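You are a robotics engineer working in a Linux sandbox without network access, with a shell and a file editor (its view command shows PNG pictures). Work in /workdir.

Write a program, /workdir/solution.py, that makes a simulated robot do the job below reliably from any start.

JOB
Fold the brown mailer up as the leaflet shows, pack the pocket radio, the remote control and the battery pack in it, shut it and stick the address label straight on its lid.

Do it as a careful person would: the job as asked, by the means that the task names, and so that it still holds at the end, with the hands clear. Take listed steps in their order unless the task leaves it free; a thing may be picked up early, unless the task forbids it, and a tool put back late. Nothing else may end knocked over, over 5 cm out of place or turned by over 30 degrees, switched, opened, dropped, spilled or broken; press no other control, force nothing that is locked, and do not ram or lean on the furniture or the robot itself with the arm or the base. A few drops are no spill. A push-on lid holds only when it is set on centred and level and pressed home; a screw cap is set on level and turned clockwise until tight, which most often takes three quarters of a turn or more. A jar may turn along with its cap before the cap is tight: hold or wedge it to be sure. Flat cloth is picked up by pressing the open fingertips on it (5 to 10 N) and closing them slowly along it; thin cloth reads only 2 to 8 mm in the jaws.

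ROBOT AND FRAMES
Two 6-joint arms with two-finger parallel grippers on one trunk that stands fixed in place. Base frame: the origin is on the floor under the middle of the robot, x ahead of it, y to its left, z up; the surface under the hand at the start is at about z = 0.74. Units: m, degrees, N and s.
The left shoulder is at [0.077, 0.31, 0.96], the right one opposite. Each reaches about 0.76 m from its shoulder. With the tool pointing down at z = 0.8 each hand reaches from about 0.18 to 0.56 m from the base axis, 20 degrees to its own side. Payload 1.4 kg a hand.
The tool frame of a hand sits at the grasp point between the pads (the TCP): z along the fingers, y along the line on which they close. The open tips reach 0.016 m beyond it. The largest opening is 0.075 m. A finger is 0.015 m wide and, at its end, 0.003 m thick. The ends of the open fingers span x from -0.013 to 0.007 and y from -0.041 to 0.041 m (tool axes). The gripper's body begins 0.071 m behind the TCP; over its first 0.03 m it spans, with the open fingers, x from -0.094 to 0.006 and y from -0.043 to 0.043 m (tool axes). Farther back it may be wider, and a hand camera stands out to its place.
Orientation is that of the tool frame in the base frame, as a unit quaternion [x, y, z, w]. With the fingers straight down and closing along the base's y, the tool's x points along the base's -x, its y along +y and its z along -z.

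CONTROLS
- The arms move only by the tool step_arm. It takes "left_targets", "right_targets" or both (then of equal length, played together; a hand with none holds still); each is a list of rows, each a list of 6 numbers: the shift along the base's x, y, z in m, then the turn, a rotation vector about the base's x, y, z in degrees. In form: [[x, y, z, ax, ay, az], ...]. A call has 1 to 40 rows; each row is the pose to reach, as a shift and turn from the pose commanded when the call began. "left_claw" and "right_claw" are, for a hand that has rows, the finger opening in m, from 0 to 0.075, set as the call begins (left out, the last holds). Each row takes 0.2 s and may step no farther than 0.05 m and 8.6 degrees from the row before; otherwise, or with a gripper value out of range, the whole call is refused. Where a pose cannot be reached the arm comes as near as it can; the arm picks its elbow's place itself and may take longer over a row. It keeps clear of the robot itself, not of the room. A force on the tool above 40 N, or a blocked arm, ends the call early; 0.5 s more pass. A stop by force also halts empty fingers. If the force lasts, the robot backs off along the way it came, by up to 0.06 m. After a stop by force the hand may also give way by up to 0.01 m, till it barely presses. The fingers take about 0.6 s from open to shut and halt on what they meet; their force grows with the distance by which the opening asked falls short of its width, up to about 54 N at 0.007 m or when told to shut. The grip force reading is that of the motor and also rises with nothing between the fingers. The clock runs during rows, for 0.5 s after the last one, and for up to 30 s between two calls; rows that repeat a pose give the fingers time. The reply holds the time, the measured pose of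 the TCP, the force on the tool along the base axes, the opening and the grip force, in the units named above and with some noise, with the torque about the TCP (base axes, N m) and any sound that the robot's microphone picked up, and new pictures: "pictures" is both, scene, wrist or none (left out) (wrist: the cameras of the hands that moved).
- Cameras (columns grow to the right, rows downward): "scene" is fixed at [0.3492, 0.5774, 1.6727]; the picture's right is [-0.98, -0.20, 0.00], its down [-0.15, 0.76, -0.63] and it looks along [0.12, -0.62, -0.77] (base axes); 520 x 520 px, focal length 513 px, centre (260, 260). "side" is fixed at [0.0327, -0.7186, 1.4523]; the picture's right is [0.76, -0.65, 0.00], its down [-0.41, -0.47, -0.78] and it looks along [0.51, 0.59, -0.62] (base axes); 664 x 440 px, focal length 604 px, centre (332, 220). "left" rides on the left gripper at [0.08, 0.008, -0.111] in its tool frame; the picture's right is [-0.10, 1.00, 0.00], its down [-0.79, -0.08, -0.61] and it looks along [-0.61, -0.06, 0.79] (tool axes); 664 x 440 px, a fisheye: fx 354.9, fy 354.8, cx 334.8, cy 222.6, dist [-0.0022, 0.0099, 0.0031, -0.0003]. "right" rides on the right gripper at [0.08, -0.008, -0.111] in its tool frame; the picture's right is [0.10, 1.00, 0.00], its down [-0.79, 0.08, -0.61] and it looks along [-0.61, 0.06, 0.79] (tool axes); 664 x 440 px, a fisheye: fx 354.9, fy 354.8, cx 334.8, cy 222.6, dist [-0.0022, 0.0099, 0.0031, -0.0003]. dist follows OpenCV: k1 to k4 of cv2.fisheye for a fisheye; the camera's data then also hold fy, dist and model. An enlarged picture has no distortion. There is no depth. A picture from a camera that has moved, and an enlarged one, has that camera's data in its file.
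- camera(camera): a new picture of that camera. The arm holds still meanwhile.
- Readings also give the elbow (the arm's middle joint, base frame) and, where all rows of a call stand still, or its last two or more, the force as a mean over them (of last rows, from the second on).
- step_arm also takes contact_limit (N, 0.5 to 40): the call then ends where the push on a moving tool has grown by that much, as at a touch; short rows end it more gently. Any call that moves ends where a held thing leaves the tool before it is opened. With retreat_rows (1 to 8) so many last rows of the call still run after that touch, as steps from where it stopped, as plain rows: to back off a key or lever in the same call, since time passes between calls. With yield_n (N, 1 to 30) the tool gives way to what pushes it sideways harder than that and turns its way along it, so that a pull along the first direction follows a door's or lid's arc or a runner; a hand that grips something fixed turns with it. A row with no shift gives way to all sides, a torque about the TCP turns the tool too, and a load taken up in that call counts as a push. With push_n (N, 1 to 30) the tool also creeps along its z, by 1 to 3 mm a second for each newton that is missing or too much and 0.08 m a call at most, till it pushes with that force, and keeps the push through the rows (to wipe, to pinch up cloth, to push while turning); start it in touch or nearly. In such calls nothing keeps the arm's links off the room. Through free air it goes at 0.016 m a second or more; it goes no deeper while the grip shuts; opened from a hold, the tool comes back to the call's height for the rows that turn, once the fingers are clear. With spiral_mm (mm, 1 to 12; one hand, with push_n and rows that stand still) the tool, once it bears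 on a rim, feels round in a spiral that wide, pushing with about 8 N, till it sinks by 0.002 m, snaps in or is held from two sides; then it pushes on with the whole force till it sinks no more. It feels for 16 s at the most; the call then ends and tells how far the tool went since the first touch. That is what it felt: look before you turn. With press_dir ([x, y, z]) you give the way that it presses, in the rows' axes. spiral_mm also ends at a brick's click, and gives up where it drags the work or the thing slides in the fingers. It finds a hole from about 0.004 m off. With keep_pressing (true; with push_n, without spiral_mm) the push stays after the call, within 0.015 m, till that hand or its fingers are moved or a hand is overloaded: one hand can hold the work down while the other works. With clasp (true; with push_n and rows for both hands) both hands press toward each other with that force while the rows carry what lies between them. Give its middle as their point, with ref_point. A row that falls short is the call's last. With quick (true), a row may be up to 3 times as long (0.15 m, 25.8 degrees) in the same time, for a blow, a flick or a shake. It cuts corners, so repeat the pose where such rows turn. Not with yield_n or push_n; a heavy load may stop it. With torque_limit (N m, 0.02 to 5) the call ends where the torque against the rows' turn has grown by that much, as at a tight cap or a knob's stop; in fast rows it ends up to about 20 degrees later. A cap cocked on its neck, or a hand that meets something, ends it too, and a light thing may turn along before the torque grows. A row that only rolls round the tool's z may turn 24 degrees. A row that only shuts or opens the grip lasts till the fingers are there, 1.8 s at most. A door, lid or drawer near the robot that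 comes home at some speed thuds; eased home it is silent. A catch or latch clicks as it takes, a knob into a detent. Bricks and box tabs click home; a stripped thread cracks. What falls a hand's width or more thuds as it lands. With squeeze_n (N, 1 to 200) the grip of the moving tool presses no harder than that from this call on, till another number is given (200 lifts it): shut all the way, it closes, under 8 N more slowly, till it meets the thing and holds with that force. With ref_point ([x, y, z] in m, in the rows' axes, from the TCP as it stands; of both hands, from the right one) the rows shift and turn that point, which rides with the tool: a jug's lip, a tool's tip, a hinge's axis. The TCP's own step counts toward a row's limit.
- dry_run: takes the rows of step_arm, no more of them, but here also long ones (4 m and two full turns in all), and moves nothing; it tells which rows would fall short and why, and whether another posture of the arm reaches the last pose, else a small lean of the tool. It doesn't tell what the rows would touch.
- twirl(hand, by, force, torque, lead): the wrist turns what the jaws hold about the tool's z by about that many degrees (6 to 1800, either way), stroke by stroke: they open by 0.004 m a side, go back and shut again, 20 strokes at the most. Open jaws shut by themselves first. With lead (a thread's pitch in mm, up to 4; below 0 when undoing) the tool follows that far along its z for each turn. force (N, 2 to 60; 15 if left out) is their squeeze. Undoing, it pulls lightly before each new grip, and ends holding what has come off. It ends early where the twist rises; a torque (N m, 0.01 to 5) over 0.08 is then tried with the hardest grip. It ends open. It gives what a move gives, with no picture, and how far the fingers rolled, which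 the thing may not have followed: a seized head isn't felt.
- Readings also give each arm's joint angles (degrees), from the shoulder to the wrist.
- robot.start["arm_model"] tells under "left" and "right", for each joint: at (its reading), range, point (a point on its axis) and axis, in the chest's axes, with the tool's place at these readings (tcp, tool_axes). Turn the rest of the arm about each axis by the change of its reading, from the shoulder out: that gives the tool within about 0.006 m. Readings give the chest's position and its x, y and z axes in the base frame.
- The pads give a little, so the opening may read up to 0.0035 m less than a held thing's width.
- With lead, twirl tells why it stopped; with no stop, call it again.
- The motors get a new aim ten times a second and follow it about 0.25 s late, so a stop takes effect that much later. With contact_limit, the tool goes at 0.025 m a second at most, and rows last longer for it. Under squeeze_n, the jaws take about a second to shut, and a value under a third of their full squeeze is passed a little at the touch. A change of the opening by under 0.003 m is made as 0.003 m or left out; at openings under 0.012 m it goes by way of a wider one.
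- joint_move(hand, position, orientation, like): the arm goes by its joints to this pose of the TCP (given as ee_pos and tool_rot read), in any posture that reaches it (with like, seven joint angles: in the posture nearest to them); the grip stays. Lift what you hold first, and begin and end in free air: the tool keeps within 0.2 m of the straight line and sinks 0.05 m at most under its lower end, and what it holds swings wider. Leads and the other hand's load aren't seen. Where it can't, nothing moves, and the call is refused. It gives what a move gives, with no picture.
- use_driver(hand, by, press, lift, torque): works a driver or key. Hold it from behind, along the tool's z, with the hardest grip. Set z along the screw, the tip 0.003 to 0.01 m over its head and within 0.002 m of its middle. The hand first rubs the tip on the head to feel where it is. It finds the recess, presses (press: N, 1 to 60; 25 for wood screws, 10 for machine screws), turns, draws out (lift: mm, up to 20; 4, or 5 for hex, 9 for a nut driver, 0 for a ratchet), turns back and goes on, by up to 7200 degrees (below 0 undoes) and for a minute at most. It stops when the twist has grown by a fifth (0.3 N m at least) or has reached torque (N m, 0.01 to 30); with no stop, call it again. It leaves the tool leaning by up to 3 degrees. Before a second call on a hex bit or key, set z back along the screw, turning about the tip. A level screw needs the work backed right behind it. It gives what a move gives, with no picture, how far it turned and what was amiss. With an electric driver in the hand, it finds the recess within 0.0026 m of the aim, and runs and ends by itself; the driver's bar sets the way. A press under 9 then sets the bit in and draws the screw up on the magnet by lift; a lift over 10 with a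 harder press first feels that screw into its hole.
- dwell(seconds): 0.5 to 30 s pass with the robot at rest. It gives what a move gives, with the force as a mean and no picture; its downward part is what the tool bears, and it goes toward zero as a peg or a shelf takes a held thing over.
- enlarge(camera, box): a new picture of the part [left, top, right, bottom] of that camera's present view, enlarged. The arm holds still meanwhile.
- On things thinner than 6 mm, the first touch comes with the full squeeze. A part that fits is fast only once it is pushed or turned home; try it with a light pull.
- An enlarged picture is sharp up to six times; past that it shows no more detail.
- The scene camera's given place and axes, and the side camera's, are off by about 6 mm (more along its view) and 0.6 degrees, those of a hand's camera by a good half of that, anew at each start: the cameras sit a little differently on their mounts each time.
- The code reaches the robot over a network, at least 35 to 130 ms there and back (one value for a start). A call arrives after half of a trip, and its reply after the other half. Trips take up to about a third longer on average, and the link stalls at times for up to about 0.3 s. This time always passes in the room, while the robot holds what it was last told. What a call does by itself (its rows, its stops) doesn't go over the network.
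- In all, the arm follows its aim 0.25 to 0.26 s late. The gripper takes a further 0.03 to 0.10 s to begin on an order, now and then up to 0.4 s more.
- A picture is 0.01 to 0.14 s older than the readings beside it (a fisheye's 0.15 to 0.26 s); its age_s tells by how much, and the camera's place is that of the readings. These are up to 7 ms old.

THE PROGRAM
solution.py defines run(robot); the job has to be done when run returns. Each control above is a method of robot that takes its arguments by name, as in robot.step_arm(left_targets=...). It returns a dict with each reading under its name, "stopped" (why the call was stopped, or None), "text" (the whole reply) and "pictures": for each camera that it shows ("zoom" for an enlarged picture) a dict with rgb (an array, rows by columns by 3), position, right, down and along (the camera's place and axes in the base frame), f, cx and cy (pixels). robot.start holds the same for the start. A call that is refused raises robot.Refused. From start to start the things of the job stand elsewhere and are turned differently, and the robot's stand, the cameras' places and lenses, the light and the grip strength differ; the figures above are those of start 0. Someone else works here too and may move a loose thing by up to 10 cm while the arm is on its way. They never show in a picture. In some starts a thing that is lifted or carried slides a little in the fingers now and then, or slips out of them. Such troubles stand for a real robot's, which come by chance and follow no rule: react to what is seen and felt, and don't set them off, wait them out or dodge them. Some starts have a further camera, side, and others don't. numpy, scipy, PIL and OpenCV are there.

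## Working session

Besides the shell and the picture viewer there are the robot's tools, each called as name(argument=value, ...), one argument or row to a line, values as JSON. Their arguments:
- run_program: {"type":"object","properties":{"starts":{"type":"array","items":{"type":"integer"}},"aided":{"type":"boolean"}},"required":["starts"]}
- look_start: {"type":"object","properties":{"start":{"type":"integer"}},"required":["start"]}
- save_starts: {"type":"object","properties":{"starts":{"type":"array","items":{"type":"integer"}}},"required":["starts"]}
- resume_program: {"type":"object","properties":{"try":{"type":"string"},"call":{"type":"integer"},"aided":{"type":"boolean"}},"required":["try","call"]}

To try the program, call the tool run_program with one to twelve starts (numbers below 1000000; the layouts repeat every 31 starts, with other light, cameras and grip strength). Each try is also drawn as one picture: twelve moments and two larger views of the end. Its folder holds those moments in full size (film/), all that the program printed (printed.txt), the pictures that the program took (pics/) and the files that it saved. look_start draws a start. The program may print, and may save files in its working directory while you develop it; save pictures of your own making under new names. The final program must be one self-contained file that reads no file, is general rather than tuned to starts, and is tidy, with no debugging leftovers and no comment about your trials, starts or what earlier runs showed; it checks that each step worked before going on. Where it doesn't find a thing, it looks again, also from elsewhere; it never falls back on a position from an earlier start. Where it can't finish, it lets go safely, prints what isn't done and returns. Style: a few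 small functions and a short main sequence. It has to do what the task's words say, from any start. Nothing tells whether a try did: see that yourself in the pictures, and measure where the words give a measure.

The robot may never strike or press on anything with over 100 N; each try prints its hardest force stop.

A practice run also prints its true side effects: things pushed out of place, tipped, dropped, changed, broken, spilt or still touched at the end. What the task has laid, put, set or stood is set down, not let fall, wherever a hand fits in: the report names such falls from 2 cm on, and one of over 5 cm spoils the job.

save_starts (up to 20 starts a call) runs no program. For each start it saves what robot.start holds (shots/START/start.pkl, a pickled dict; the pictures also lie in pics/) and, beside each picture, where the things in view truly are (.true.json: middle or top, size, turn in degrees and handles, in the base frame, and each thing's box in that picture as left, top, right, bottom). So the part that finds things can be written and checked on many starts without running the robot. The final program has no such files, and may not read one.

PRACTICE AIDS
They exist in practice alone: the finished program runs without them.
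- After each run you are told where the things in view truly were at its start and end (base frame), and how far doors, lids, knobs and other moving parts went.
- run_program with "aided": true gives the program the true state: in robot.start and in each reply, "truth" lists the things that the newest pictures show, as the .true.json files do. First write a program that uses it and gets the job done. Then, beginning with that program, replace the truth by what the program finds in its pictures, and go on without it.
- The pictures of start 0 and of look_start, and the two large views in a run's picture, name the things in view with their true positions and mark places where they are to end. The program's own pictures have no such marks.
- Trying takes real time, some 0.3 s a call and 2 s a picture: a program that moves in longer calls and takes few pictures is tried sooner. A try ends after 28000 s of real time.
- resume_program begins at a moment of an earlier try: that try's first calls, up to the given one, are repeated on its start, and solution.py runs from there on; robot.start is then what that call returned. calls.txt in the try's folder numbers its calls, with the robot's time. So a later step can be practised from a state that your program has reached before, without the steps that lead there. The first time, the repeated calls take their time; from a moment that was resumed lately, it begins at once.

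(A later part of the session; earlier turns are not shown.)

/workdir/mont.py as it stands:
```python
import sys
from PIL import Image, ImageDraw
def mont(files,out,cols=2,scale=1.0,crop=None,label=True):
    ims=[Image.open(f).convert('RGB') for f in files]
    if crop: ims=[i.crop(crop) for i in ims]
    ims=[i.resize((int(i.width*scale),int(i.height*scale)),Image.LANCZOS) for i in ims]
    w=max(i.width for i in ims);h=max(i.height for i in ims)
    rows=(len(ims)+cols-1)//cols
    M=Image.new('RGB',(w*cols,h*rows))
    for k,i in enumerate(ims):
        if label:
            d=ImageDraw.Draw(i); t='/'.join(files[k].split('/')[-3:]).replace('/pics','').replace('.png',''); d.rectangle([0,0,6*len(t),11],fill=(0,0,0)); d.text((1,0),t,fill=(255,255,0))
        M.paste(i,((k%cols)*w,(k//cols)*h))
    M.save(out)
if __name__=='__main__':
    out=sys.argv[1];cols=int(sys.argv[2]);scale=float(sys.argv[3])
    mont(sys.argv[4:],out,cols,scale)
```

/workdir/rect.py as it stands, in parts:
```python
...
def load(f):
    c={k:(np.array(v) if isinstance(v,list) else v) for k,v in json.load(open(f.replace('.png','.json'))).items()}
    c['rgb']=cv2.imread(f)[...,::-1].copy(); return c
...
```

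```bash
cd /workdir && cat exp/lib1.py exp/s1.py exp/s2.py
```

```text
import numpy as np, cv2, pickle, time
from scipy.spatial.transform import Rotation as Rot, Slerp
np.set_printoptions(precision=4,suppress=True,linewidth=160)
HANDS=('left','right')
def rv(v): return Rot.from_rotvec(np.array(v,float),degrees=True).as_matrix()
def unit(v): v=np.array(v,float); return v/np.linalg.norm(v)
DOWN=np.diag([-1.,1,-1])
def frame(z,y):
    z=unit(z); y=unit(np.array(y,float)-z*np.dot(y,z)); return np.c_[np.cross(y,z),y,z]

LAG=np.array([.25,.65,.45,.4,.35,.3]); SAG=np.array([0,.9,0,2.6,0,0])
def torques(q):
    s=lambda a:np.sin(np.radians(a)); pit=q[1]+q[2]+q[3]
    t4=s(pit)*(.07+.1*s(q[4])); t3=t4+s(q[1]+q[2]-13.76)*.45
    return np.array([0,t3+s(q[1])*.75,t3,t4,0,0])
KP=np.array([80,80,80,20,12,10.])
TIP=np.array([0,0,.016])
class Bot:
    def __init__(s,robot,cal):
        s.r=robot; s.last=dict(robot.start); s.cal=cal; s.log=[]; s.n=0; s.states=[]
        s.cmd={h:s.read(h) for h in HANDS}; s.lag={h:np.zeros(6) for h in HANDS}
        s.aim={h:(*s.pose(h),np.zeros(6)) for h in HANDS}
    def read(s,h): return np.array(s.last[h+'_ee_pos']),Rot.from_quat(s.last[h+'_tool_rot']).as_matrix()
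    def pose(s,h):
        q=ik(h,*s.read(h)); p,R=fk(h,q+s.cal[h][:6]+SAG*torques(q)); return p+R@TIP+s.cal[h][6:9]/1e3,R
    def joints(s,h,p,R):
        q=ik(h,p-R@TIP-s.cal[h][6:9]/1e3,R)-s.cal[h][:6]; return q-SAG*torques(q)
    def rows(s,h,way,step,turn):
        p,R,F=s.aim[h]; out=[]
        for q,Q,G in way:
            w=Rot.from_matrix(Q@R.T).as_rotvec(degrees=True)
            n=int(max(1,np.ceil(max(np.linalg.norm(q-p)/step,np.linalg.norm(w)/turn,np.linalg.norm(G-F)/4)-1e-6)))
            out+=[(p+(q-p)*k/n,rv(w*k/n)@R,F+(G-F)*k/n) for k in range(1,n+1)]
            p,R,F=q,Q,G
        return out
    def go(s,left=None,right=None,step=.03,turn=6,hold=0,**kw):
        P={h:s.rows(h,w,step,turn) for h,w in (('left',left),('right',right)) if w is not None}
        n=max(len(v) for v in P.values())+hold; C={}
        for h in P:
            P[h]+= [P[h][-1]]*(n-len(P[h])); C[h]=[]; q0=s.joints(h,*s.aim[h][:2])
            for w in P[h]:
                q=s.joints(h,*w[:2])
                if not (np.all(q>LIM[:,0]+1) and np.all(q<LIM[:,1]-1)): raise RuntimeError(f'reach {h} {np.round(s.M.T@(w[0]-s.c)*1e3)} {q}')
                s.lag[h]=np.clip(s.lag[h]+3*(q-q0),-LAG,LAG); q0=q
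                dq=np.degrees(jac(h,q).T@np.r_[w[2][:3],w[2][3:]+np.cross(w[1]@TIP,w[2][:3])]/KP) if w[2].any() else 0
                C[h].append(fk(h,q+s.lag[h]+dq))
        for a in range(0,n,40):
            k=dict(kw)
            if a+40<n: k.pop('pictures',None)
            for h in P:
                p,R=s.cmd[h]
                k[h+'_targets']=[[*map(float,q-p),*map(float,Rot.from_matrix(Q@R.T).as_rotvec(degrees=True))] for q,Q in C[h][a:a+40]]
                s.cmd[h]=C[h][a:a+40][-1]; s.aim[h]=P[h][a:a+40][-1]
            r=s.r.step_arm(**k); s.last.update(r); s.n+=1; s.log.append((dict(s.cmd),{k:v for k,v in r.items() if k!='pictures'}))
            s.states.append((r['time_s'],pickle.dumps((s.cmd,s.lag,s.aim,s.c,s.M,{k:v for k,v in s.last.items() if k!='pictures'})))); pickle.dump(s.states,open('state.pkl','wb'))
            for k in r:
                if 'reach' in k or 'micro' in k or 'sound' in k or 'hear' in k or 'click' in k: print('  !',k,r[k])
            if r['stopped'] or any('out of reach' in k for k in r):
                print('STOP',r['stopped'])
                for h in P: s.cmd[h]=s.read(h); s.aim[h]=(*s.pose(h),np.zeros(6))
                break
        return r
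    def show(s,h,tag=''):
        p,R=s.pose(h); c,C,_=s.aim[h]
        print(tag,h[0],'tip',np.round(s.M.T@(p-s.c)*1e3,1),'err',np.round(s.M.T@(p-c)*1e3,1),'F',np.round(s.M.T@s.last[h+'_ft_force'],0),'op',s.last[h+'_opening'])
    def P(s,x,y,z): return s.c+s.M@[x,y,z]/1e3
    def W(s,pos,z=(0,0,-1),y=(-1,0,0),f=(0,0,0),F=(0,0,0),T=(0,0,0)): R=s.M@frame(z,y); return s.P(*pos)-R@f/1e3,R,np.r_[s.M@F,s.M@T+np.cross(R@f/1e3,s.M@F)]
    def look(s,tag='',cam='side',at=(0,30,30),half=.16):
        r=zoom(s,cam,s.P(*at),half); o=''
        for t in r.get('truth',[]):
            if 'now' in t: o+=' %s=%.0f'%(''.join(w[:1] if w in('left','right') else w[:2] for w in t['name'].split()[2:]),t['now']) if abs(t['now'])>.6 else ''
            elif t['name']=='brown mailer': o+=' M%s/%.0f/%.0f'%(np.round(s.M.T@(t['centre']-s.c)*1e3).astype(int),t['yaw'],t['tilt'])
        print(tag,'>',o); return r
    def locate(s,cam='side'):
        A=[];B=[]
        K={'':(0,0),'front wall':(0,-54),'back wall':(0,54),'right outer wall':(98.3,0),'left outer wall':(-98.3,0)}
        for c in ('side','scene'):
            for t in zoom(s,c,s.P(0,0,0),.16).get('truth',[]):
                n=t['name'][13:]
                if t['name'].startswith('brown mailer') and n in K: A.append(K[n]); B.append((t.get('pivot') or t['centre'])[:2])
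        if len(set(A))<2: print('locate failed'); return
        A=np.array(A)@[1,1j]/1e3; B=np.array(B)@[1,1j]; a=np.angle(((B-B.mean())*np.conj(A-A.mean())).sum()); c=B.mean()-np.exp(1j*a)*A.mean()
        s.c=np.array([c.real,c.imag,.74]); s.M=rv([0,0,np.degrees(a)])
def start14(robot):
    b=Bot(robot,{'left':np.array([-.06,-1.3,.9,-1.5,-.45,.46,-.7,.8,0]),'right':np.array([-.27,-.95,.3,1.35,.36,2.7,6.3,.3,0])})
    b.c=np.array([.376,-.081,.74]); b.M=rv([0,0,-82.5])
    if robot.start['time_s']>0:
        S=[x for x in pickle.load(open('/workdir/runs/%s_start14/state.pkl'%FROM,'rb')) if x[0]<=robot.start['time_s']+1e-3]
        b.cmd,b.lag,b.aim,b.c,b.M,b.last=pickle.loads(S[-1][1]); b.states=S
    b.cams=pickle.load(open('/workdir/shots/14/start.pkl','rb'))['pictures']
    return b
def project(cam,P):
    d=np.asarray(P,float)-cam['position']; x,y,z=d@cam['right'],d@cam['down'],d@cam['along']
    if 'dist' in cam:
        r=np.hypot(x,y)+1e-12; t=np.arctan2(r,z); k=cam['dist']; t=t*(1+k[0]*t**2+k[1]*t**4+k[2]*t**6+k[3]*t**8)
        return np.stack([cam['f']*t*x/r+cam['cx'],cam['fy']*t*y/r+cam['cy']],-1)
    return np.stack([cam['f']*x/z+cam['cx'],cam['f']*y/z+cam['cy']],-1)
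def zoom(b,name,P,half):
    cam=b.cams[name]; u=project(cam,P); H,W=cam['rgb'].shape[:2]
    w=half*cam['f']/np.dot(np.array(P)-cam['position'],cam['along']); hw=w*W/H
    box=[int(max(0,u[0]-hw)),int(max(0,u[1]-w)),int(min(W,u[0]+hw)),int(min(H,u[1]+w))]
    return b.r.enlarge(camera=name,box=box)
LIM=np.array([[-148,173],[-88,118],[2,175],[-88,88],[2,178],[-118,118.]])
def ik(h,p,R):
    """joint angles (6) for a tool pose; nan where out of reach"""
    sg=1 if h=='right' else -1
    W=np.array(p)+R@[-.0444,0,-.1662]-[.06,-sg*.3,.96]
    az=np.arctan2(W[1],W[0]); e=np.array([np.cos(az),np.sin(az),0]); n=np.array([-e[1],e[0],0]); z=R[:,2]
    pitch=np.arctan2(z@e,z[2])%(2*np.pi); d=np.array([np.sin(pitch),np.cos(pitch)])
    a,c=np.array([W@e-.02,W[2]])-.0739*d
    L=np.hypot(a,c); k=(L*L-.264**2-.2522**2)/(2*.264*.2522)
    if abs(k)>1: return np.full(6,np.nan)
    el=np.arccos(k); q2=np.arctan2(a,c)-np.arctan2(.2522*np.sin(el),.264+.2522*k)
    q2,q3=np.degrees(q2),np.degrees(el)+13.76
    a5=-np.cos(pitch)*e+np.sin(pitch)*np.array([0,0,1.]); y0=np.cross(a5,z)
    return np.array([sg*np.degrees(az),q2,q3,np.degrees(pitch)-q2-q3,90+-sg*np.degrees(np.arcsin(z@n)),sg*np.degrees(np.arctan2(-R[:,1]@np.cross(z,y0),R[:,1]@y0))*-1])
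def margin(h,p,R):
    q=ik(h,p,R)
    return -99 if np.isnan(q[0]) else min(np.min(q-LIM[:,0]),np.min(LIM[:,1]-q),q[2]-20)
def fk(h,q):
    sg=1 if h=='right' else -1
    R=rv([0,0,sg*q[0]]); p=np.array([.06,-sg*.3,.96])+R@[.02,0,0]
    for a,L in ((q[1],.264),(q[2]-13.76,.2522),(q[3]+13.76,.0739)):
        R=R@rv([0,a,0]); p=p+R[:,2]*L
    R=R@rv([sg*(q[4]-90),0,0])@rv([0,0,sg*q[5]])
    return p+R@[.0444,0,.1662],R

def sd(a): return np.sin(np.radians(a))
def cd(a): return np.cos(np.radians(a))
def jac(h,q):
    p,R=fk(h,q); J=np.zeros((6,6))
    for j in range(6):
        a,A=fk(h,q+np.eye(6)[j]*.01); J[:3,j]=(a-p)/np.radians(.01); J[3:,j]=Rot.from_matrix(A@R.T).as_rotvec()/np.radians(.01)
    return J

def tilt(a,toward):
    """tool axis leaning a degrees from straight down toward a bearing in the box frame (0: +X, 90: +Y)"""
    return (sd(a)*cd(toward),sd(a)*sd(toward),-cd(a))
def drag(b,c,yaw):
    W=b.W; HL=dict(z=tilt(20,50)); HR=dict(z=tilt(20,130))
    b.go(left=[W((-120,0,120),**HL)],right=[W((120,0,120),**HR)],left_claw=0,right_claw=0)
    b.go(left=[W((-120,0,15),**HL)],right=[W((120,0,15),**HR)])
    b.go(left=[W((-120,0,2),**HL),W((-120,0,2),F=(0,0,-6),**HL)],right=[W((120,0,2),**HR),W((120,0,2),F=(0,0,-6),**HR)],step=.005)
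    b.c=np.array([*c,.74]); b.M=rv([0,0,yaw])
    b.go(left=[W((-120,0,2),F=(0,0,-6),**HL)],right=[W((120,0,2),F=(0,0,-6),**HR)],step=.006,hold=1); b.show('left'); b.show('right')
    b.go(left=[W((-120,0,2),**HL),W((-120,0,100),**HL)],right=[W((120,0,2),**HR),W((120,0,100),**HR)])
    b.locate()
def press(b,h,pos,N=20,**H):
    x,y,z=pos
    b.go(**{h:[b.W((x,y,110),**H),b.W((x,y,z+12),**H)],h+'_claw':0})
    b.go(**{h:[b.W(pos,**H),b.W(pos,F=(0,0,-N),**H)]},step=.005)
def ori(roll,pitch,y):
    """box-frame axes: start straight down with closing axis y, pitch about y's line, then lean along it"""
    R=frame((0,0,-1),y); R=R@rv([roll,0,0])@rv([0,pitch,0]); return dict(z=R[:,2],y=R[:,1])
def peek(b,h,tag='',box=(230,150,430,300),f=(0,0,0)):
    r=b.r.enlarge(camera=h,box=list(box)); o=''
    for t in r.get('truth',[]):
        if 'now' in t and abs(t['now'])>.6: o+=' %s=%.0f'%(''.join(w[:1] if w in('left','right') else w[:2] for w in t['name'].split()[2:]),t['now'])
    p,R=b.pose(h); print(tag,'tip',np.round(b.M.T@((p-b.c)*1e3+R@f),1),'rot',np.round(Rot.from_matrix(b.M.T@R@b.aim[h][1].T@b.M).as_rotvec(degrees=True),1),'F',np.round(b.M.T@b.last[h+'_ft_force']),o)

def tip(b,h,f=(0,0,0)):
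    p,R=b.pose(h); return b.M.T@((p-b.c)*1e3+R@f)
def angles(b,cam,box=(130,50,530,350)):
    r=b.r.enlarge(camera=cam,box=list(box))
    return ' '.join('%s=%.0f'%(''.join(w[:1] if w in('left','right') else w[:2] for w in t['name'].split()[2:]),t['now']) for t in r.get('truth',[]) if 'now' in t and abs(t['now'])>.6)
def hold(b,h,xy,N=12,**H):
    x,y=xy
    b.go(**{h:[b.W((x,y,110),**H),b.W((x,y,18),**H)],h+'_claw':0})
    b.go(**{h:[b.W((x,y,1),**H)]},step=.005); z=tip(b,h)[2]
    b.go(**{h:[b.W((x,y,z),F=(0,0,-N),**H)]}); print('hold',np.round(tip(b,h),1),np.round(b.M.T@b.last[h+'_ft_force']))
def pinch_roll(b,h,hinge,out,L,pitch,sy,N=20,sq=14,top=36,gap=3,share=.5,see=True):
    W=b.W; out=np.array([*out,0.]); ax=np.cross(out,[0,0,1]); f=np.array([0,-sy*37.5,0])
    def H(t,f=f): R=rv(ax*t)@frame((0,0,-1),out*sy)@rv([0,pitch,0]); return dict(z=R[:,2],y=R[:,1],f=f)
    p=np.array([*hinge,0.])+out*(L+gap-75); up=np.array([0,0,1.]); T=-ax*N*share*.075
    b.go(**{h:[W(p+up*50,**H(-2)),W(p+up*16,**H(-2))],h+'_claw':.075})
    b.go(**{h:[W(p+up*2,**H(-2))]},step=.005); z=tip(b,h,f)[2]; p=p+up*z
    b.go(**{h:[W(p,F=(0,0,-N),T=T,**H(-2))]}); o=[round(tip(b,h,f)[2],1),round(tip(b,h,-f)[2],1)]
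    r=b.go(**{h:[W(p,F=(0,0,-N),T=T,**H(-2,f*.95))]*2,h+'_claw':(L-14)/1e3},squeeze_n=sq,hold=3); op=r[h+'_opening']*1e3; g=f*op/75; o+=[op]
    p=tip(b,h,g); t0=-2
    for t in sorted({10,top}):
        r=b.go(**{h:[W(p,F=(0,0,-N),T=ax*0,**H(t0,g))]*(t0<0)+[W(p,F=(0,0,-N),T=ax*.2,**H(u,g)) for u in np.linspace(t0,t,int(abs(t-t0)/2)+1)]},step=.004); t0=t
        ok=r[h+'_opening']*1e3>L-10; o+=[t,r[h+'_opening']*1e3,angles(b,h,(180,120,480,330)) if see else '']
        if not ok: break
    b.go(**{h:[W(p,**H(t,g))],h+'_claw':.075},hold=2)
    b.go(**{h:[W(p+up*25+out*10,**H(t,g)),W(p+up*60+out*10,**H(t/3,g))]}); print((pitch,N,sq,share),*o); return ok
def regrip(b,h,hinge,out,pitch,sy,th,top,N=18,sq=12):
    """wall rests at th; inner finger on the base, roll again"""
    W=b.W; out=np.array([*out,0.]); ax=np.cross(out,[0,0,1]); f=np.array([0,-sy*37.5,0]); up=np.array([0,0,1.])
    def H(t,f=f): R=rv(ax*t)@frame((0,0,-1),out*sy)@rv([0,pitch,0]); return dict(z=R[:,2],y=R[:,1],f=f)
    p=np.array([*hinge,0.])-out*(75-67.5*cd(th)-7)
    b.go(**{h:[W(p+up*70,**H(2)),W(p+up*16,**H(2))],h+'_claw':.075})
    b.go(**{h:[W(p+up*2,**H(2))]},step=.005); p=p+up*tip(b,h,f)[2]
    b.go(**{h:[W(p,F=(0,0,-N),**H(2))]})
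    r=b.go(**{h:[W(p,F=(0,0,-N),**H(2,f*.9))]*2,h+'_claw':.05},squeeze_n=sq,hold=3); op=r[h+'_opening']*1e3; g=f*op/75; print('regrip',op,angles(b,h))
    p=tip(b,h,g)
    r=b.go(**{h:[W(p,F=(0,0,-N),T=ax*.25,**H(u,g)) for u in np.linspace(2,top,int(top/3)+1)]},step=.006); print('  ',r[h+'_opening'],angles(b,h))
    b.go(**{h:[W(p,**H(top,g))],h+'_claw':.075},hold=2)
    b.go(**{h:[W(p+up*30+out*5,**H(top/2,g)),W(p+up*70,**H(0,g))]}); print('  rest',angles(b,h))
def rise(b,h,hinge,out,L,pitch,sy,th,end=84,u=6,sq=25,N=4):
    """wall rests at th: outer pad on its edge, close while following the arc"""
    W=b.W; out=np.array([*out,0.]); ax=np.cross(out,[0,0,1]); up=np.array([0,0,1.]); c=np.array([*hinge,1.3])
    R=rv(-ax*u)@frame((0,0,-1),out*sy)@rv([0,pitch,0]); back=rv(-ax*u)@up; inw=rv(-ax*u)@-out
    low=2+6*abs(sd(pitch)); ov=L*sd(th)+1.3-low
    w=lambda t:max(3,ov/np.tan(np.radians(t+u))+3)
    P=lambda t,g,w_:W(c+L*(out*cd(t)+up*sd(t))-back*ov+inw*(w_/2-g),z=R[:,2],y=R[:,1],F=(0,0,-N*(t>th)))
    w0=min(75,w(th)+12); p,Q,F=P(th,5,w0)
    b.go(**{h:[(p+[0,0,.06],Q,F),(p+[0,0,.015],Q,F)],h+'_claw':w0/1e3}); b.go(**{h:[(p,Q,F)]},step=.005); print('rise',round(ov),round(w0),np.round(tip(b,h,(0,sy*w0/2,0))),angles(b,h))
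    r=b.go(**{h:[P(th,0,w(th))],h+'_claw':0},squeeze_n=sq,hold=3); print('  ',r[h+'_opening'],np.round(tip(b,h)),angles(b,h))
    for T in np.array_split(np.arange(th+4,end+1,4),4):
        r=b.go(**{h:[P(t,0,w(t)) for t in T]},step=.006); print('  ',T[-1],r[h+'_opening'],np.round(tip(b,h)),np.round(b.M.T@r[h+'_ft_force']),angles(b,h))
    return R
def overbend(b,h,hinge,out,pitch,sy,th,top,r=18,u=10,N=6):
    W=b.W; out=np.array([*out,0.]); ax=np.cross(out,[0,0,1]); up=np.array([0,0,1.]); c=np.array([*hinge,1.3])
    def P(t,r=r,F=0,T=0,d=0): R=rv(ax*(t-90))@frame((0,0,-1),out*sy)@rv([0,pitch,0]); return W(c+r*(out*cd(t)+up*sd(t))+out*d,z=R[:,2],y=R[:,1],F=(0,0,-F),T=ax*T)
    t0=90-u; d=67.5*sd(t0-th)/2
    b.go(**{h:[P(t0,75,d=d),P(t0,d=d)],h+'_claw':.07},step=.015)
    r_=b.go(**{h:[P(t0,d=d/2),P(t0),P(t0,F=N)],h+'_claw':0},squeeze_n=60,hold=3); print('over',r_[h+'_opening'],np.round(tip(b,h)),angles(b,h))
    r_=b.go(**{h:[P(t,F=N,T=.3) for t in np.linspace(t0,top,12)]}); print('  ',r_[h+'_opening'],np.round(tip(b,h)),angles(b,h))
    b.go(**{h:[P(t) for t in np.linspace(top,top-36,7)]}); b.go(**{h:[P(top-36)],h+'_claw':.04},hold=2); b.go(**{h:[P(top-36,90)]},step=.015); print('  rest',angles(b,h))
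UP=np.array([0,0,1.])
class Wall:
    def __init__(s,b,h,hinge,out,L,pitch,sy,K=.41):
        s.b,s.h,s.L,s.pitch,s.sy,s.K=b,h,L,pitch,sy,K; s.out=np.array([*out,0.]); s.ax=np.cross(s.out,UP); s.c=np.array([*hinge,1.3]); s.o='left' if h=='right' else 'right'
    def d(s,t): return s.out*cd(t)+UP*sd(t)
    def n(s,t): return s.out*sd(t)-UP*cd(t)
    def M(s,t): return s.K*np.radians(.42*t+9.3)
    def H(s,rho,pitch=None): R=rv(s.ax*rho)@frame((0,0,-1),s.out*s.sy)@rv([0,s.pitch if pitch is None else pitch,0]); return dict(z=R[:,2],y=R[:,1])
    def rise(s,th,u=15,end=75):
        b,h,L,c,d,n=s.b,s.h,s.L,s.c,s.d,s.n; W=b.W
        ov=(L*sd(th)+1.3-6-6*abs(sd(s.pitch)))/cd(u); w=lambda t:max(3,ov/np.tan(np.radians(t+u))+3)
        P=lambda t,g,w_:W(c+L*d(t)-d(90-u)*ov-n(90-u)*(w_/2-g),F=(0,0,-3*(t>th)),**s.H(-u))
        w0=min(75,w(th)+18); p,Q,F=P(th,9,w0); bk=b.M@d(90-u)
        b.go(**{h:[(p+bk*.025+[0,0,.03],Q,F),(p+bk*.02,Q,F)],h+'_claw':w0/1e3}); b.go(**{h:[(p,Q,F)]},step=.005)
        r=b.go(**{h:[P(th,0,w(th))],h+'_claw':0},squeeze_n=25,hold=3)
        r=b.go(**{h:[P(t,0,w(t)) for t in np.arange(th+4,50,4)]},step=.006); print('rise',r[h+'_opening'],np.round(tip(b,h)),angles(b,h))
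        r=b.go(**{h:[P(t,0,w(t)) for t in np.arange(52,end+1,4)],h+'_claw':0},squeeze_n=200,step=.006,hold=2); print('  ',r[h+'_opening'],np.round(tip(b,h)),angles(b,h))
        s.r=min(L-8,(tip(b,h)[2]-1.3)/sd(end))
    def push(s,t0,top=170,rr=52,pitch=None,w=34,k0=1):
        b,h,L,c,d,n,o=s.b,s.h,s.L,s.c,s.d,s.n,s.o; W=b.W; f=(0,s.sy*w/2,0)
        push=lambda t:-n(t)*s.M(t)/(rr/1e3)
        O=lambda t,rho,k=1:W(c+rr*d(t)+n(t)*(1.3+max(0,(L-rr)*sd(90+rho-t))),f=f,F=push(t)*k,**s.H(rho,pitch))
        p,Q,F=b.aim[o]; A=lambda t,k=1:(p,Q,F+np.r_[b.M@(-push(t)*k*[1,1,0]*.6),0,0,0])
        r=b.go(**{h:[O(t0,0)],o:[A(t0)],h+'_claw':w/1e3},hold=1); print('open',np.round(tip(b,h,f)),angles(b,h))
        for T in (np.arange(t0+5,121,6),np.arange(122,top+1,6)):
            r=b.go(**{h:[O(t,0) for t in T],o:[A(t) for t in T]},hold=1); print(T[-1],np.round(tip(b,h,f)),np.round(tip(b,o)),np.round(r[h+'_ft_force']),angles(b,h))
        T=np.linspace(top,76,16); k=lambda t:max(0,(t-88)/(top-88))
        r=b.go(**{h:[O(t,0,k(t)) for t in T],o:[A(t,k(t)) for t in T]})
        b.go(**{h:[W(c+rr*d(76)+UP*50,f=f,**s.H(0,pitch))]}); print('rest',angles(b,h))
def unhold(b,h,dz=.06):
    p,Q,F=b.aim[h]; b.go(**{h:[(p,Q,F*0),(p+[0,0,dz],Q,F*0)]})
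def grab_front(b,h,X=45,th=81,to=88,r=32,pitch=-35,N=6):
    s=-1 if h=='left' else 1; w=Wall(b,h,(s*X,-54),(0,-1),67.5,pitch,s); W=b.W
    P=lambda t,r,F=0:W(w.c+r*w.d(t),F=(0,0,-F),**w.H(t-90))
    b.go(**{h:[P(th,105),P(th,r)],h+'_claw':.035},step=.02); b.go(**{h:[P(th,r)],h+'_claw':0},squeeze_n=200,hold=3)
    r_=b.go(**{h:[P(to,r,N)]},hold=1); print('grab',r_[h+'_opening'],np.round(tip(b,h)),angles(b,h)); return w
def front_ear(b,h,th,e0,gaps,z=34,pitch=-35):
    s=-1 if h=='left' else 1; w=Wall(b,h,(s*95,-54),(0,-1),67.5,pitch,s); W=b.W; H=w.H(th-90); X=np.array([s,0,0.]); I=-w.n(th)
    def P(x,y,op,z=z): return W(w.c+w.d(th)*z+X*x+I*y,f=(0,-s*op/2,0),**H)
    arc=lambda e:(30*cd(e)+13*sd(e),30*sd(e)-9*cd(e))
    b.go(**{h:[P(*arc(e0-30),60,100),P(*arc(e0-30),60)],h+'_claw':.06})
    b.go(**{h:[P(*arc(e),60) for e in np.arange(e0-15,121,15)]+[P(-16,30,60)]},step=.012); print('ear',np.round(tip(b,h)),angles(b,h))
    for g in gaps:
        r=b.go(**{h:[P(-16,g-2,g)],h+'_claw':g/1e3},hold=3,squeeze_n=25); print(' ',g,r[h+'_opening'],angles(b,h))
        b.go(**{h:[P(-16,30,60),P(16,34,60)],h+'_claw':.06},step=.012,hold=1); print('  rest',angles(b,h))
        if g!=gaps[-1]: b.go(**{h:[P(-16,30,60)]},step=.012)
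    b.go(**{h:[P(16,34,60,100)]})
def ear_push(b,h,sy,th,e0,e1,z=34,pitch=-35,rr=30):
    s=-1 if h=='left' else 1; w=Wall(b,h,(s*95,sy*54),(0,sy),67.5,pitch,-s*sy); W=b.W; H=w.H(th-90); X=np.array([s,0,0.]); I=-w.n(th)
    arc=lambda e:(rr*cd(e)+13*sd(e),rr*sd(e)-9*cd(e))
    P=lambda e,z=z,F=0:W(w.c+w.d(th)*z+X*arc(e)[0]+I*arc(e)[1],F=F*(I*cd(e)-X*sd(e)),**H)
    b.go(**{h:[P(e0-30,100),P(e0-30)],h+'_claw':0})
    b.go(**{h:[P(e,F=2) for e in np.linspace(e0-15,e1,12)]},step=.012,hold=1); print('ear',np.round(tip(b,h)),angles(b,h))
    b.go(**{h:[P(e) for e in np.linspace(e1,65,6)]+[P(60,100)]},step=.012); print('  rest',angles(b,h))
def side_wall(b,h,pitch=-20,Y=0,rr=43,lift=50,sq=8):
    s=-1 if h=='left' else 1; o='left' if h=='right' else 'right'; W=b.W
    def H(lean): R=rv([0,s*lean,0])@frame((0,0,-1),(-1,0,0))@rv([0,pitch,0]); return dict(z=R[:,2],y=R[:,1])
    def P(x,z,lean,w=0,F=(0,0)): return W((s*x,Y,z),f=(0,s*w/2,0),F=(s*F[0],0,F[1]),**H(lean))
    d=lambda t:np.array([cd(t),sd(t)]); n=lambda t:np.array([sd(t),-cd(t)])
    pt=lambda a,be:np.array([98.3,1.3])+68*d(a)+6.8*d(a+be/2)+rr*d(a+be)+n(a+be)*2
    p,Q,F=b.aim[o]; b.go(**{o:[(p+[0,0,lift/1e3],Q,F*0)],h:[P(275,110,20),P(265,40,40)],h+'_claw':0})
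    b.go(**{h:[P(245,14,40),P(218,14,40)]},step=.015); print('under',np.round(tip(b,h)),angles(b,h))
    b.go(**{o:[(p,Q,F*0),(p,Q,F)],h:[P(*pt(10,0),40),P(*pt(20,4),40)]},step=.01); print('hook',np.round(tip(b,h)),angles(b,h))
    b.go(**{h:[P(*pt(a,be),40-a/6,F=-1.5*n(a+be)) for a,be in ((30,8),(40,12),(50,17),(60,22),(70,28),(80,35),(88,45))]},step=.015); print('up',np.round(tip(b,h)),angles(b,h))
    b.go(**{h:[P(*pt(88,45),25,70,F=-1.5*n(133))],h+'_claw':.07},step=.012,hold=1)
    b.go(**{h:[P(*pt(90,be),25,70,F=-2*n(80+be)) for be in (55,65,75,85,95,105)]},step=.012); print('over',np.round(tip(b,h,(0,s*35,0))),angles(b,h))
    for B in ((110,120,130),(140,150,160),(170,180,180)):
        way=[]
        for be in B:
            x,z=pt(90,be); lean=min(25,.35*(180-be)); way.append(P(x,z,lean,(99.6-x)/cd(lean),F=(0,-3)))
        r=b.go(**{h:way,h+'_claw':0},squeeze_n=sq,step=.006,hold=2); print(B[-1],r[h+'_opening'],np.round(tip(b,h)),angles(b,h))
    r=b.go(**{h:way[-1:],h+'_claw':0},squeeze_n=40,hold=4); print('sq',r[h+'_opening'],np.round(tip(b,h)),angles(b,h))
    b.go(**{h:[P(95,pt(90,180)[1],0)],h+'_claw':.04},hold=2); b.go(**{h:[P(95,110,0)]}); print('rest',angles(b,h))
def allang(b,tag=''):
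    D={}
    for c in ('side','scene'):
        for t in zoom(b,c,b.P(0,40,40),.2).get('truth',[]):
            if 'now' in t and abs(t['now'])>1.5: D[''.join(w[:1] if w in('left','right') else w[:2] for w in t['name'].split()[2:])]=round(t['now'])
            elif t['name']=='brown mailer': D['M']=(*map(int,np.round(b.M.T@(t['centre']-b.c)*1e3)),t['yaw'],t['tilt'])
    print(tag,' '.join(f'{k}={v}' for k,v in D.items()))
def back_ear(b,h,th,top=143,rr=37,z=27,wait=8):
    s=-1 if h=='left' else 1; d=np.array([0,cd(th),sd(th)]); I=np.array([0,-sd(th),cd(th)]); X=np.array([s,0,0.])
    def P(e,off=6,r=rr,F=0,up=0):
        be=np.interp(e,[0,40,80,110,140],[175,165,135,118,108]); n=I*cd(e)-X*sd(e)
        return b.W(np.array([s*95,54,1.3+up])+d*z+(X*cd(e)+I*sd(e))*r-n*off,z=tilt(55,90+s*(be-90)),y=(-1,0,0),F=F*n)
    b.go(**{h:[P(0,20,110,up=60),P(0,20,85,up=10),P(0,20)],h+'_claw':0}); print('behind',np.round(tip(b,h)),angles(b,h))
    b.go(**{h:[P(e,F=2.5) for e in range(0,81,10)]},step=.012); print('ear',np.round(tip(b,h)),angles(b,h))
    b.go(**{h:[P(e,4,F=4) for e in np.linspace(90,top,6)]},step=.012,hold=wait); print('ear',np.round(tip(b,h)),angles(b,h)); allang(b)
    b.go(**{h:[P(e) for e in np.linspace(top,65,6)]+[P(60,20,60,up=30)]},step=.012); allang(b,'rest')
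def sw(b,cam,side):
    r=b.r.enlarge(camera=cam,box=[60,20,600,400]); D={t['name'][13:]:t['now'] for t in r.get('truth',[]) if 'now' in t}
    A=[D.get(k) for k in (side+' outer wall',side+' wall top',side+' inner wall',side+' front ear',side+' back ear','front wall','back wall')]
    if None in A[:3]: return A
    o,t,i=np.cumsum(A[:3]); return A,round(98.3+68*cd(o)+6.8*cd(t)+69.3*cd(i),1).item(),round(1.3+68*sd(o)+6.8*sd(t)+69.3*sd(i),1).item()
def side_wall(b,h,pitch=-25,Y=0,rr=43,lift=60,sq=8):
    s=-1 if h=='left' else 1; o='left' if h=='right' else 'right'; W=b.W
    def H(lean): R=rv([0,s*lean,0])@frame((0,0,-1),(-1,0,0))@rv([0,pitch,0]); return dict(z=R[:,2],y=R[:,1])
    def P(x,z,lean,w=0,F=(0,0)): return W((s*x,Y,z),f=(0,s*w/2,0),F=(s*F[0],0,F[1]),**H(lean))
    d=lambda t:np.array([cd(t),sd(t)]); n=lambda t:np.array([sd(t),-cd(t)])
    pt=lambda a,be:np.array([98.3,1.3])+68*d(a)+6.8*d(a+be/2)+rr*d(a+be)+n(a+be)*2
    p,Q,F=b.aim[o]; b.go(**{o:[(p+[0,0,lift/1e3],Q,F*0)],h:[P(275,110,30),P(275,50,45)],h+'_claw':0}); allang(b,'lifted')
    b.go(**{h:[P(250,28,45),P(212,28,45)]},step=.015); print('under',np.round(tip(b,h)),*sw(b,h,h))
    b.go(**{o:[(p,Q,F*0),(p,Q,F)],h:[P(*pt(14,0),45),P(*pt(20,4),42)]},step=.01); print('hook',np.round(tip(b,h)),*sw(b,h,h))
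    b.go(**{h:[P(*pt(a,be),40-a/6,F=-1.5*n(a+be)) for a,be in ((30,8),(40,12),(50,17),(60,22),(70,28),(80,35),(88,45))]},step=.015); print('up',np.round(tip(b,h)),*sw(b,h,h))
    b.go(**{h:[P(*pt(88,45),25,70,F=-1.5*n(133))],h+'_claw':.07},step=.012,hold=1)
    b.go(**{h:[P(*pt(90,be),25,70,F=-2*n(80+be)) for be in (55,65,75,85,95,105)]},step=.012); print('over',np.round(tip(b,h,(0,s*35,0))),*sw(b,h,h))
    for B in ((110,120,130),(140,150,160),(170,180,180)):
        way=[]
        for be in B:
            x,z=pt(90,be); lean=min(25,.35*(180-be)); way.append(P(x,z,lean,(99.6-x)/cd(lean),F=(0,-3)))
        r=b.go(**{h:way,h+'_claw':0},squeeze_n=sq,step=.006,hold=2); print(B[-1],r[h+'_opening'],np.round(tip(b,h)),*sw(b,h,h))
    return P
def side_wall(b,h,G,pitch=-28,Y=-15,lift=55,sq=8):
    s=-1 if h=='left' else 1; o='left' if h=='right' else 'right'; W=b.W
    def H(lean): R=rv([0,s*lean,0])@frame((0,0,-1),(-1,0,0))@rv([0,pitch,0]); return dict(z=R[:,2],y=R[:,1])
    def P(x,z,lean,w=0,F=(0,0),Y=Y): return W((s*x,Y,z),f=(0,s*w/2,0),F=(s*F[0],0,F[1]),**H(lean))
    show=lambda tag,w=0:print(tag,b.last[h+'_opening'],np.round(tip(b,h,(0,s*w/2,0))),*sw(b,h,h))
    p,Q,F=G(74,8); b.go(**{o:[(p,Q,F*0),(p+[0,0,lift/1e3],Q,F*0)],h:[P(275,110,30),P(270,50,50,Y=-32)],h+'_claw':0})
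    b.go(**{h:[P(250,25,50,Y=-32),P(215,18,50,Y=-32)]},step=.015); show('under')
    b.go(**{o:[(p,Q,F*0),(p,Q,F)],h:[P(213,32,50,Y=-25),P(205,55,50)]},step=.01); show('hook')
    b.go(**{h:[P(182,85,50),P(140,92,50,F=(-1.5,0))]},step=.015); show('65')
    b.go(**{h:[P(102,92,50,F=(-2,0))]},step=.012); show('90')
    b.go(**{h:[P(102,92,50,70,F=(-2,0))],o:[G(90,10)],h+'_claw':.07},step=.012,hold=1); show('open',70)
    b.go(**{h:[P(101,38,50,-70,F=(-4,0))]},step=.012); show('in',70)
    b.go(**{h:[P(101,35,l,-70,F=(-2,-2)) for l in (40,30,20)]},step=.012); show('turn',70)
    r=b.go(**{h:[P(101,z,l,-w,F=(0,-3)) for z,l,w in ((34,15,55),(32,10,40),(30,5,25),(28,0,10))],h+'_claw':0},squeeze_n=sq,step=.005,hold=3); show('shut')
    return P
def SP(b,h,pitch=-28,Y=-15):
    s=-1 if h=='left' else 1
    def P(x,z,lean,w=0,F=(0,0),Y=Y):
        R=rv([0,s*lean,0])@frame((0,0,-1),(-1,0,0))@rv([0,pitch,0]); return b.W((s*x,Y,z),f=(0,s*w/2,0),F=(s*F[0],0,F[1]),z=R[:,2],y=R[:,1])
    return P,lambda tag,w=0:print(tag,b.last[h+'_opening'],np.round(tip(b,h,(0,s*w/2,0))),*sw(b,h,h))
def outer_up(b,h,G,lift=50):
    o='left' if h=='right' else 'right'; P,show=SP(b,h)
    p,Q,F=G(83,8); b.go(**{o:[(p,Q,F*0),(p+[0,0,lift/1e3],Q,F*0)],h:[P(275,120,30),P(270,55,50,Y=-25)],h+'_claw':0})
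    b.go(**{h:[P(250,27,50,Y=-25),P(215,20,50,Y=-25)]},step=.015); show('under')
    b.go(**{o:[(p,Q,F*0),(p,Q,F)],h:[P(213,32,50,Y=-20),P(205,55,50)]},step=.01)
    b.go(**{h:[P(182,85,50),P(140,92,50,F=(-1.5,0)),P(100,85,50,F=(-2,0))]},step=.015,hold=12); show('90')
    b.go(**{h:[P(140,90,50),P(190,70,50),P(235,110,45),P(220,170,35)]},step=.02); show('rest')
def holder(b,h,X,r=30,pitch=-35):
    s=-1 if h=='left' else 1; w=Wall(b,h,(X,-54),(0,-1),67.5,pitch,s)
    return lambda t,F:b.W(w.c+r*w.d(t),F=(0,0,-F),T=w.ax*w.K*np.radians(t-87),**w.H(t-90))
def letgo(b,h,up=.08,w=.03):
    p,Q,F=b.aim[h]; b.go(**{h:[(p,Q,F*0)],h+'_claw':w},hold=2); b.go(**{h:[(p+[0,0,up],Q,F*0)]})
def ear_holder(b,h,a=33,hh=38):
    s=-1 if h=='left' else 1
    def E(th,F=0,out=0,X=97):
        d=np.array([0,cd(th),sd(th)]); I=np.array([0,-sd(th),cd(th)]); R=frame((0,0,-1),(-1,0,0))@rv([0,39-th,0])
        return b.W(np.array([s*X,54,1.3])+d*hh+I*a-R[:,2]*out,z=R[:,2],y=R[:,1],F=(0,0,-F))
    return E
def roll(b,h,mid=None,sq=8):
    P,show=SP(b,h)
    b.go(**{h:[P(235,165,35),P(250,100,45),P(240,55,50),P(195,50,50),P(180,85,50)],h+'_claw':0})
    b.go(**{h:[P(140,95,50,F=(-1.5,0)),P(102,105,50,F=(-2,0))]},step=.012); show('90')
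    b.go(**{h:[P(102,105,50,70,F=(-2,0))],h+'_claw':.07},**(mid or {}),step=.012,hold=1); show('open',70)
    def A(be,F=2):
        x,z=92+45*cd(90+be),70+45*sd(90+be); l=np.interp(be,[50,90,120,150,180],[50,35,22,10,0]); x=min(x,89); w=min(70,(100-x)/cd(l)); return P(x,z,l,w,F=(-F*cd(be),-F*sd(be)-1))
    b.go(**{h:[P(80,104,50,70,F=(-2,0)),A(55)]},step=.012); show('in',70)
    b.go(**{h:[A(70),A(85),A(100)],h+'_claw':.06},step=.012); show('turn',60)
    for B in ((110,120,130),(140,150,160),(170,180,180)):
        r=b.go(**{h:[A(x,0) for x in B],h+'_claw':0},squeeze_n=sq,step=.006,hold=2); show(B[-1])
    return P,show
```

resume_program(
  try="runs/073_start14",
  call=303,
  aided=true,
)

```text
start 14: the program ran to its end; ended at 379 s after 27 calls; force stops 0; side effects: none; picture: runs/074_start14/film.png
truly, at the start (base frame, m): brown mailer middle [0.376, -0.081, 0.741], turned -82.0 degrees; pocket radio middle [0.334, 0.216, 0.748], turned -82.0 degrees; brown mailer inside top [0.38, -0.08, 0.743], turned -82.0 degrees; remote control middle [0.462, 0.275, 0.748], turned -116.0 degrees; battery pack middle [0.545, 0.192, 0.748], turned -96.0 degrees; address label middle [0.449, -0.428, 0.815], turned -71.0 degrees; brown mailer front wall middle [0.289, -0.093, 0.741], turned to 0.0 degrees (shut 90.0, open 0.0); brown mailer right front ear middle [0.306, -0.21, 0.741], turned to -0.0 degrees (shut 90.0, open 0.0); brown mailer right outer wall middle [0.393, -0.212, 0.741], turned to -0.0 degrees (shut 90.0, open 0.0); brown mailer left front ear middle [0.274, 0.025, 0.741], turned to -0.0 degrees (shut 90.0, open 0.0); brown mailer right wall top middle [0.398, -0.249, 0.741], turned to 0.0 degrees (shut 90.0, open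 0.0); brown mailer back wall middle [0.463, -0.069, 0.741], turned to -0.0 degrees (shut 90.0, open 0.0); brown mailer left outer wall middle [0.358, 0.05, 0.741], turned to -0.0 degrees (shut 90.0, open 0.0); brown mailer right back ear middle [0.477, -0.187, 0.741], turned to 0.0 degrees (shut 90.0, open 0.0); brown mailer right inner wall middle [0.403, -0.286, 0.741], turned to 0.0 degrees (shut 90.0, open 0.0); brown mailer left wall top middle [0.353, 0.087, 0.741], turned to 0.0 degrees (shut 90.0, open 0.0)
truly, at the end (base frame, m): brown mailer middle [0.381, 0.048, 0.741], turned -92.0 degrees; pocket radio middle [0.336, 0.222, 0.748], turned -84.0 degrees; remote control middle [0.462, 0.275, 0.748], turned -116.0 degrees; battery pack middle [0.545, 0.192, 0.748], turned -96.0 degrees; address label middle [0.449, -0.428, 0.815], turned -71.0 degrees; label feeder middle [0.485, -0.416, 0.777], turned -71.0 degrees; brown mailer left lid wing middle [0.436, 0.158, 0.862], turned to -0.0 degrees (shut 90.0, open 0.0); brown mailer left wall top middle [0.385, 0.143, 0.809], turned to 92.5 degrees (shut 90.0, open 0.0); brown mailer left outer wall middle [0.385, 0.147, 0.776], turned to 89.6 degrees (shut 90.0, open 0.0); brown mailer left front ear middle [0.354, 0.144, 0.774], turned to 89.5 degrees (shut 90.0, open 0.0); brown mailer tuck flap middle [0.425, 0.047, 0.944], turned to 0.2 degrees (shut 90.0, open 0.0); brown mailer lid middle [0.432, 0.046, 0.862], turned to 5.5 degrees (shut 90.0, open 0.0); brown mailer front wall middle [0.327, 0.05, 0.775], turned to 89.1 degrees (shut 90.0, open 0.0); duster middle [0.495, -0.672, 0.761], its own corners [[0.571, -0.62, 0.741], [0.575, -0.698, 0.741], [0.419, -0.707, 0.741], [0.524, -0.63, 0.768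]], 23% lying open; brown mailer back wall middle [0.436, 0.046, 0.776], turned to 89.2 degrees (shut 90.0, open 0.0); brown mailer right wall top middle [0.378, -0.047, 0.81], turned to 85.4 degrees (shut 90.0, open 0.0)
truly, parts that move: brown mailer front wall turns from 90 (shut) to 0 (open) degrees: 0 at the start, 0 to 89.1 on the way, 89.1 at the end; brown mailer right front ear turns from 90 (shut) to 0 (open) degrees: -0 at the start, -0 to 90 on the way, 89.5 at the end; brown mailer right outer wall turns from 90 (shut) to 0 (open) degrees: -0 at the start, -0 to 90.4 on the way, 89.6 at the end; brown mailer left front ear turns from 90 (shut) to 0 (open) degrees: -0 at the start, -0 to 89.7 on the way, 89.5 at the end; brown mailer right wall top turns from 90 (shut) to 0 (open) degrees: 0 at the start, 0 to 98.8 on the way, 85.4 at the end; brown mailer back wall turns from 90 (shut) to 0 (open) degrees: -0 at the start, -0 to 89.2 on the way, 89.2 at the end; brown mailer left outer wall turns from 90 (shut) to 0 (open) degrees: -0 at the start, -0 to 90.2 on the way, 89.6 at the end; brown mailer right back ear turns from 90 (shut) to 0 (open) degrees: 0 at the start, 0 to 0 on the way, 0 at the end
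free 0.0305 [ 94. -16.  30.] [89.6, 80.7, 98.6, 89.5, None, 88.8, None] 90.7 1.2
sq 0.009 [ 96. -16.  30.] [89.7, 81.5, 98.9, 89.5, None, 88.8, None] 92.1 1.0
(-2, 12) 0.0087 [ 94. -18.  27.] [90.3, 82.7, 97.7, 89.9, None, 88.8, None] 92.0 0.8
(-6, 15) 0.009 [ 94. -19.  27.] [90.4, 84.1, 96.4, 89.9, None, 88.9, None] 92.1 0.7
(-10, 15) 0.0098 [ 91. -17.  26.] [90.4, 85.6, 94.8, 90.0, None, 88.9, None] 92.0 0.5
free 0.0297 [ 95. -15.  31.] [89.6, 85.4, 93.9, 89.5, None, 88.7, None] 90.7 0.6
 M=(-6, -1, 2, -92.0, 0) rwato=85 lwato=92 rinwa=94 rouwa=90 rfrea=90 linwa=87 louwa=90 lfrea=90 li=5
[0.3813 0.048  0.74  ] [-0.0357 -0.9994]
```

```bash
cd /workdir && ls runs/074_start14 runs/074_start14/pics | tail -40; tail -8 runs/074_start14/calls.txt | cut -c1-150
```

```text
runs/074_start14:
calls.txt
film
film.png
pics
printed.txt
solution.py
state.pkl

runs/074_start14/pics:
358_zoom.json
358_zoom.png
361_zoom.json
361_zoom.png
363_zoom.json
363_zoom.png
366_zoom.json
366_zoom.png
368_zoom.json
368_zoom.png
370_zoom.json
370_zoom.png
372_zoom.json
372_zoom.png
376_zoom.json
376_zoom.png
377_zoom.json
377_zoom.png
378_zoom.json
378_zoom.png
379_zoom.json
379_zoom.png
382_right.json
382_right.png
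384_right.json
384_right.png
385_zoom.json
385_zoom.png
386_zoom.json
386_zoom.png
323 372.6 s enlarge
324 374.6 s step_arm
325 377.2 s step_arm
326 377.3 s camera
327 379.2 s step_arm
328 379.3 s camera
329 379.4 s enlarge
330 379.4 s enlarge
```

View /workdir/runs/074_start14/film.png

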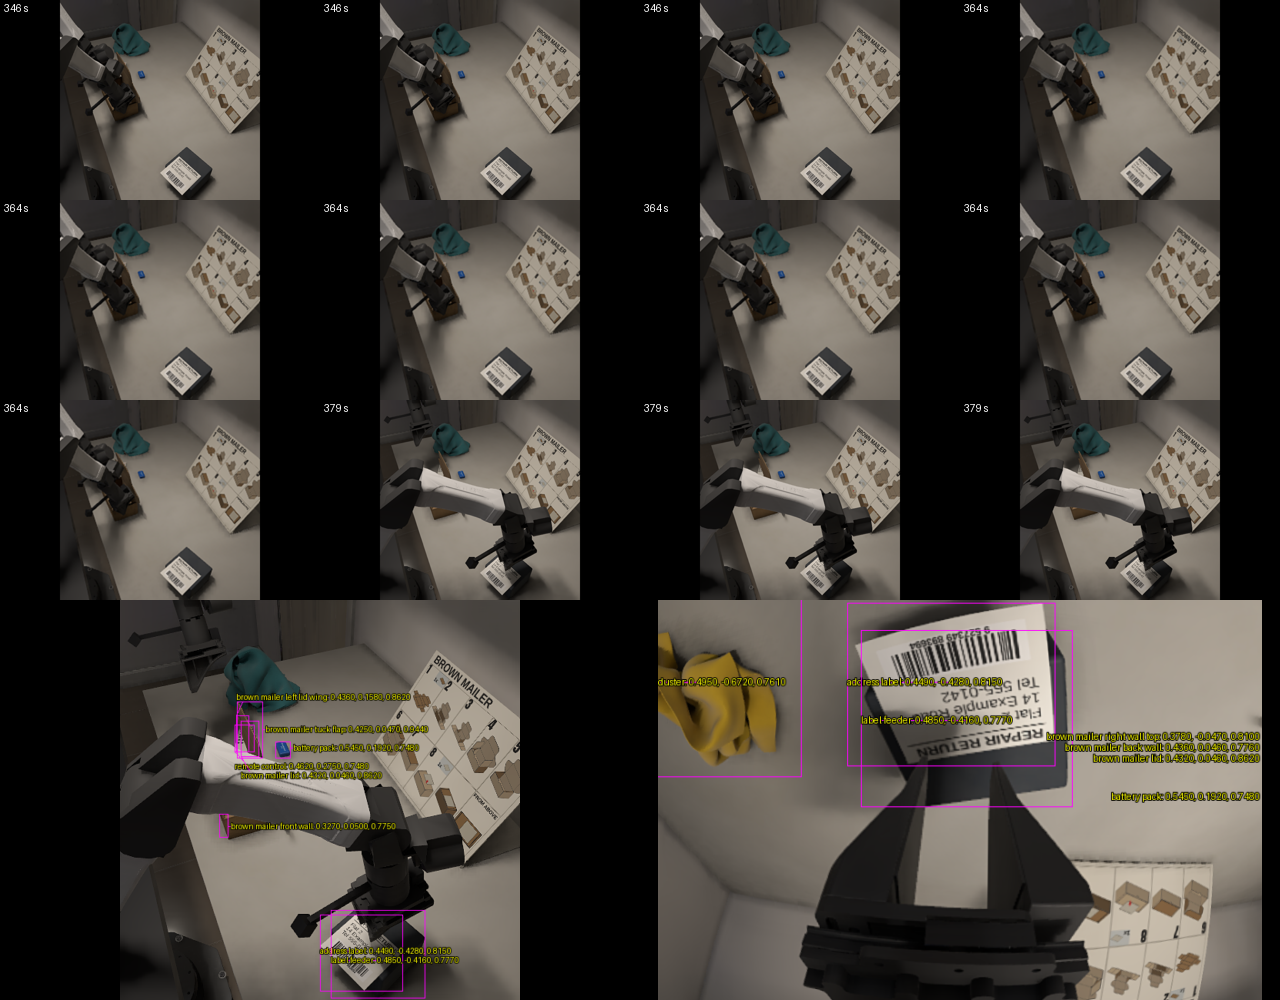

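```bash
cd /workdir; python3 mont.py v/a.png 2 1 runs/074_start14/pics/382_right.png runs/074_start14/pics/385_zoom.png runs/074_start14/pics/376_zoom.png runs/074_start14/pics/377_zoom.png; python3 - <<'E'
import json
for n in (14,0,2,5):
    for t in json.load(open(f'shots/{n}/pics/000_scene.true.json')) if False else []: pass
import glob
for n in (14,0,2,5):
    seen=set()
    for f in glob.glob(f'shots/{n}/pics/*.true.json'):
        d=json.load(open(f)); d=d if isinstance(d,list) else d.get('things',d)
        for t in d:
            if 'label' in t['name'] and t['name'] not in seen: seen.add(t['name']); print(n,t)
E
```

```text
14 {'name': 'address label', 'centre': [0.449, -0.428, 0.815], 'size': [0.1, 0.091, 0.0], 'yaw': -71.0, 'tilt': 0, 'foot_top_z': [0.814, 0.816], 'box': [389, 132, 400, 146]}
0 {'name': 'address label', 'centre': [0.534, -0.466, 0.815], 'size': [0.1, 0.091, 0.0], 'yaw': -98.0, 'tilt': 0, 'foot_top_z': [0.814, 0.816], 'box': [441, 312, 545, 393]}
2 {'name': 'address label', 'centre': [0.504, -0.5, 0.815], 'size': [0.1, 0.091, 0.0], 'yaw': -99.0, 'tilt': 0, 'foot_top_z': [0.814, 0.816], 'box': [323, 346, 375, 402]}
5 {'name': 'address label', 'centre': [0.522, -0.347, 0.815], 'size': [0.1, 0.091, 0.0], 'yaw': -117.0, 'tilt': 0, 'foot_top_z': [0.814, 0.816], 'box': [255, 177, 288, 195]}
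```

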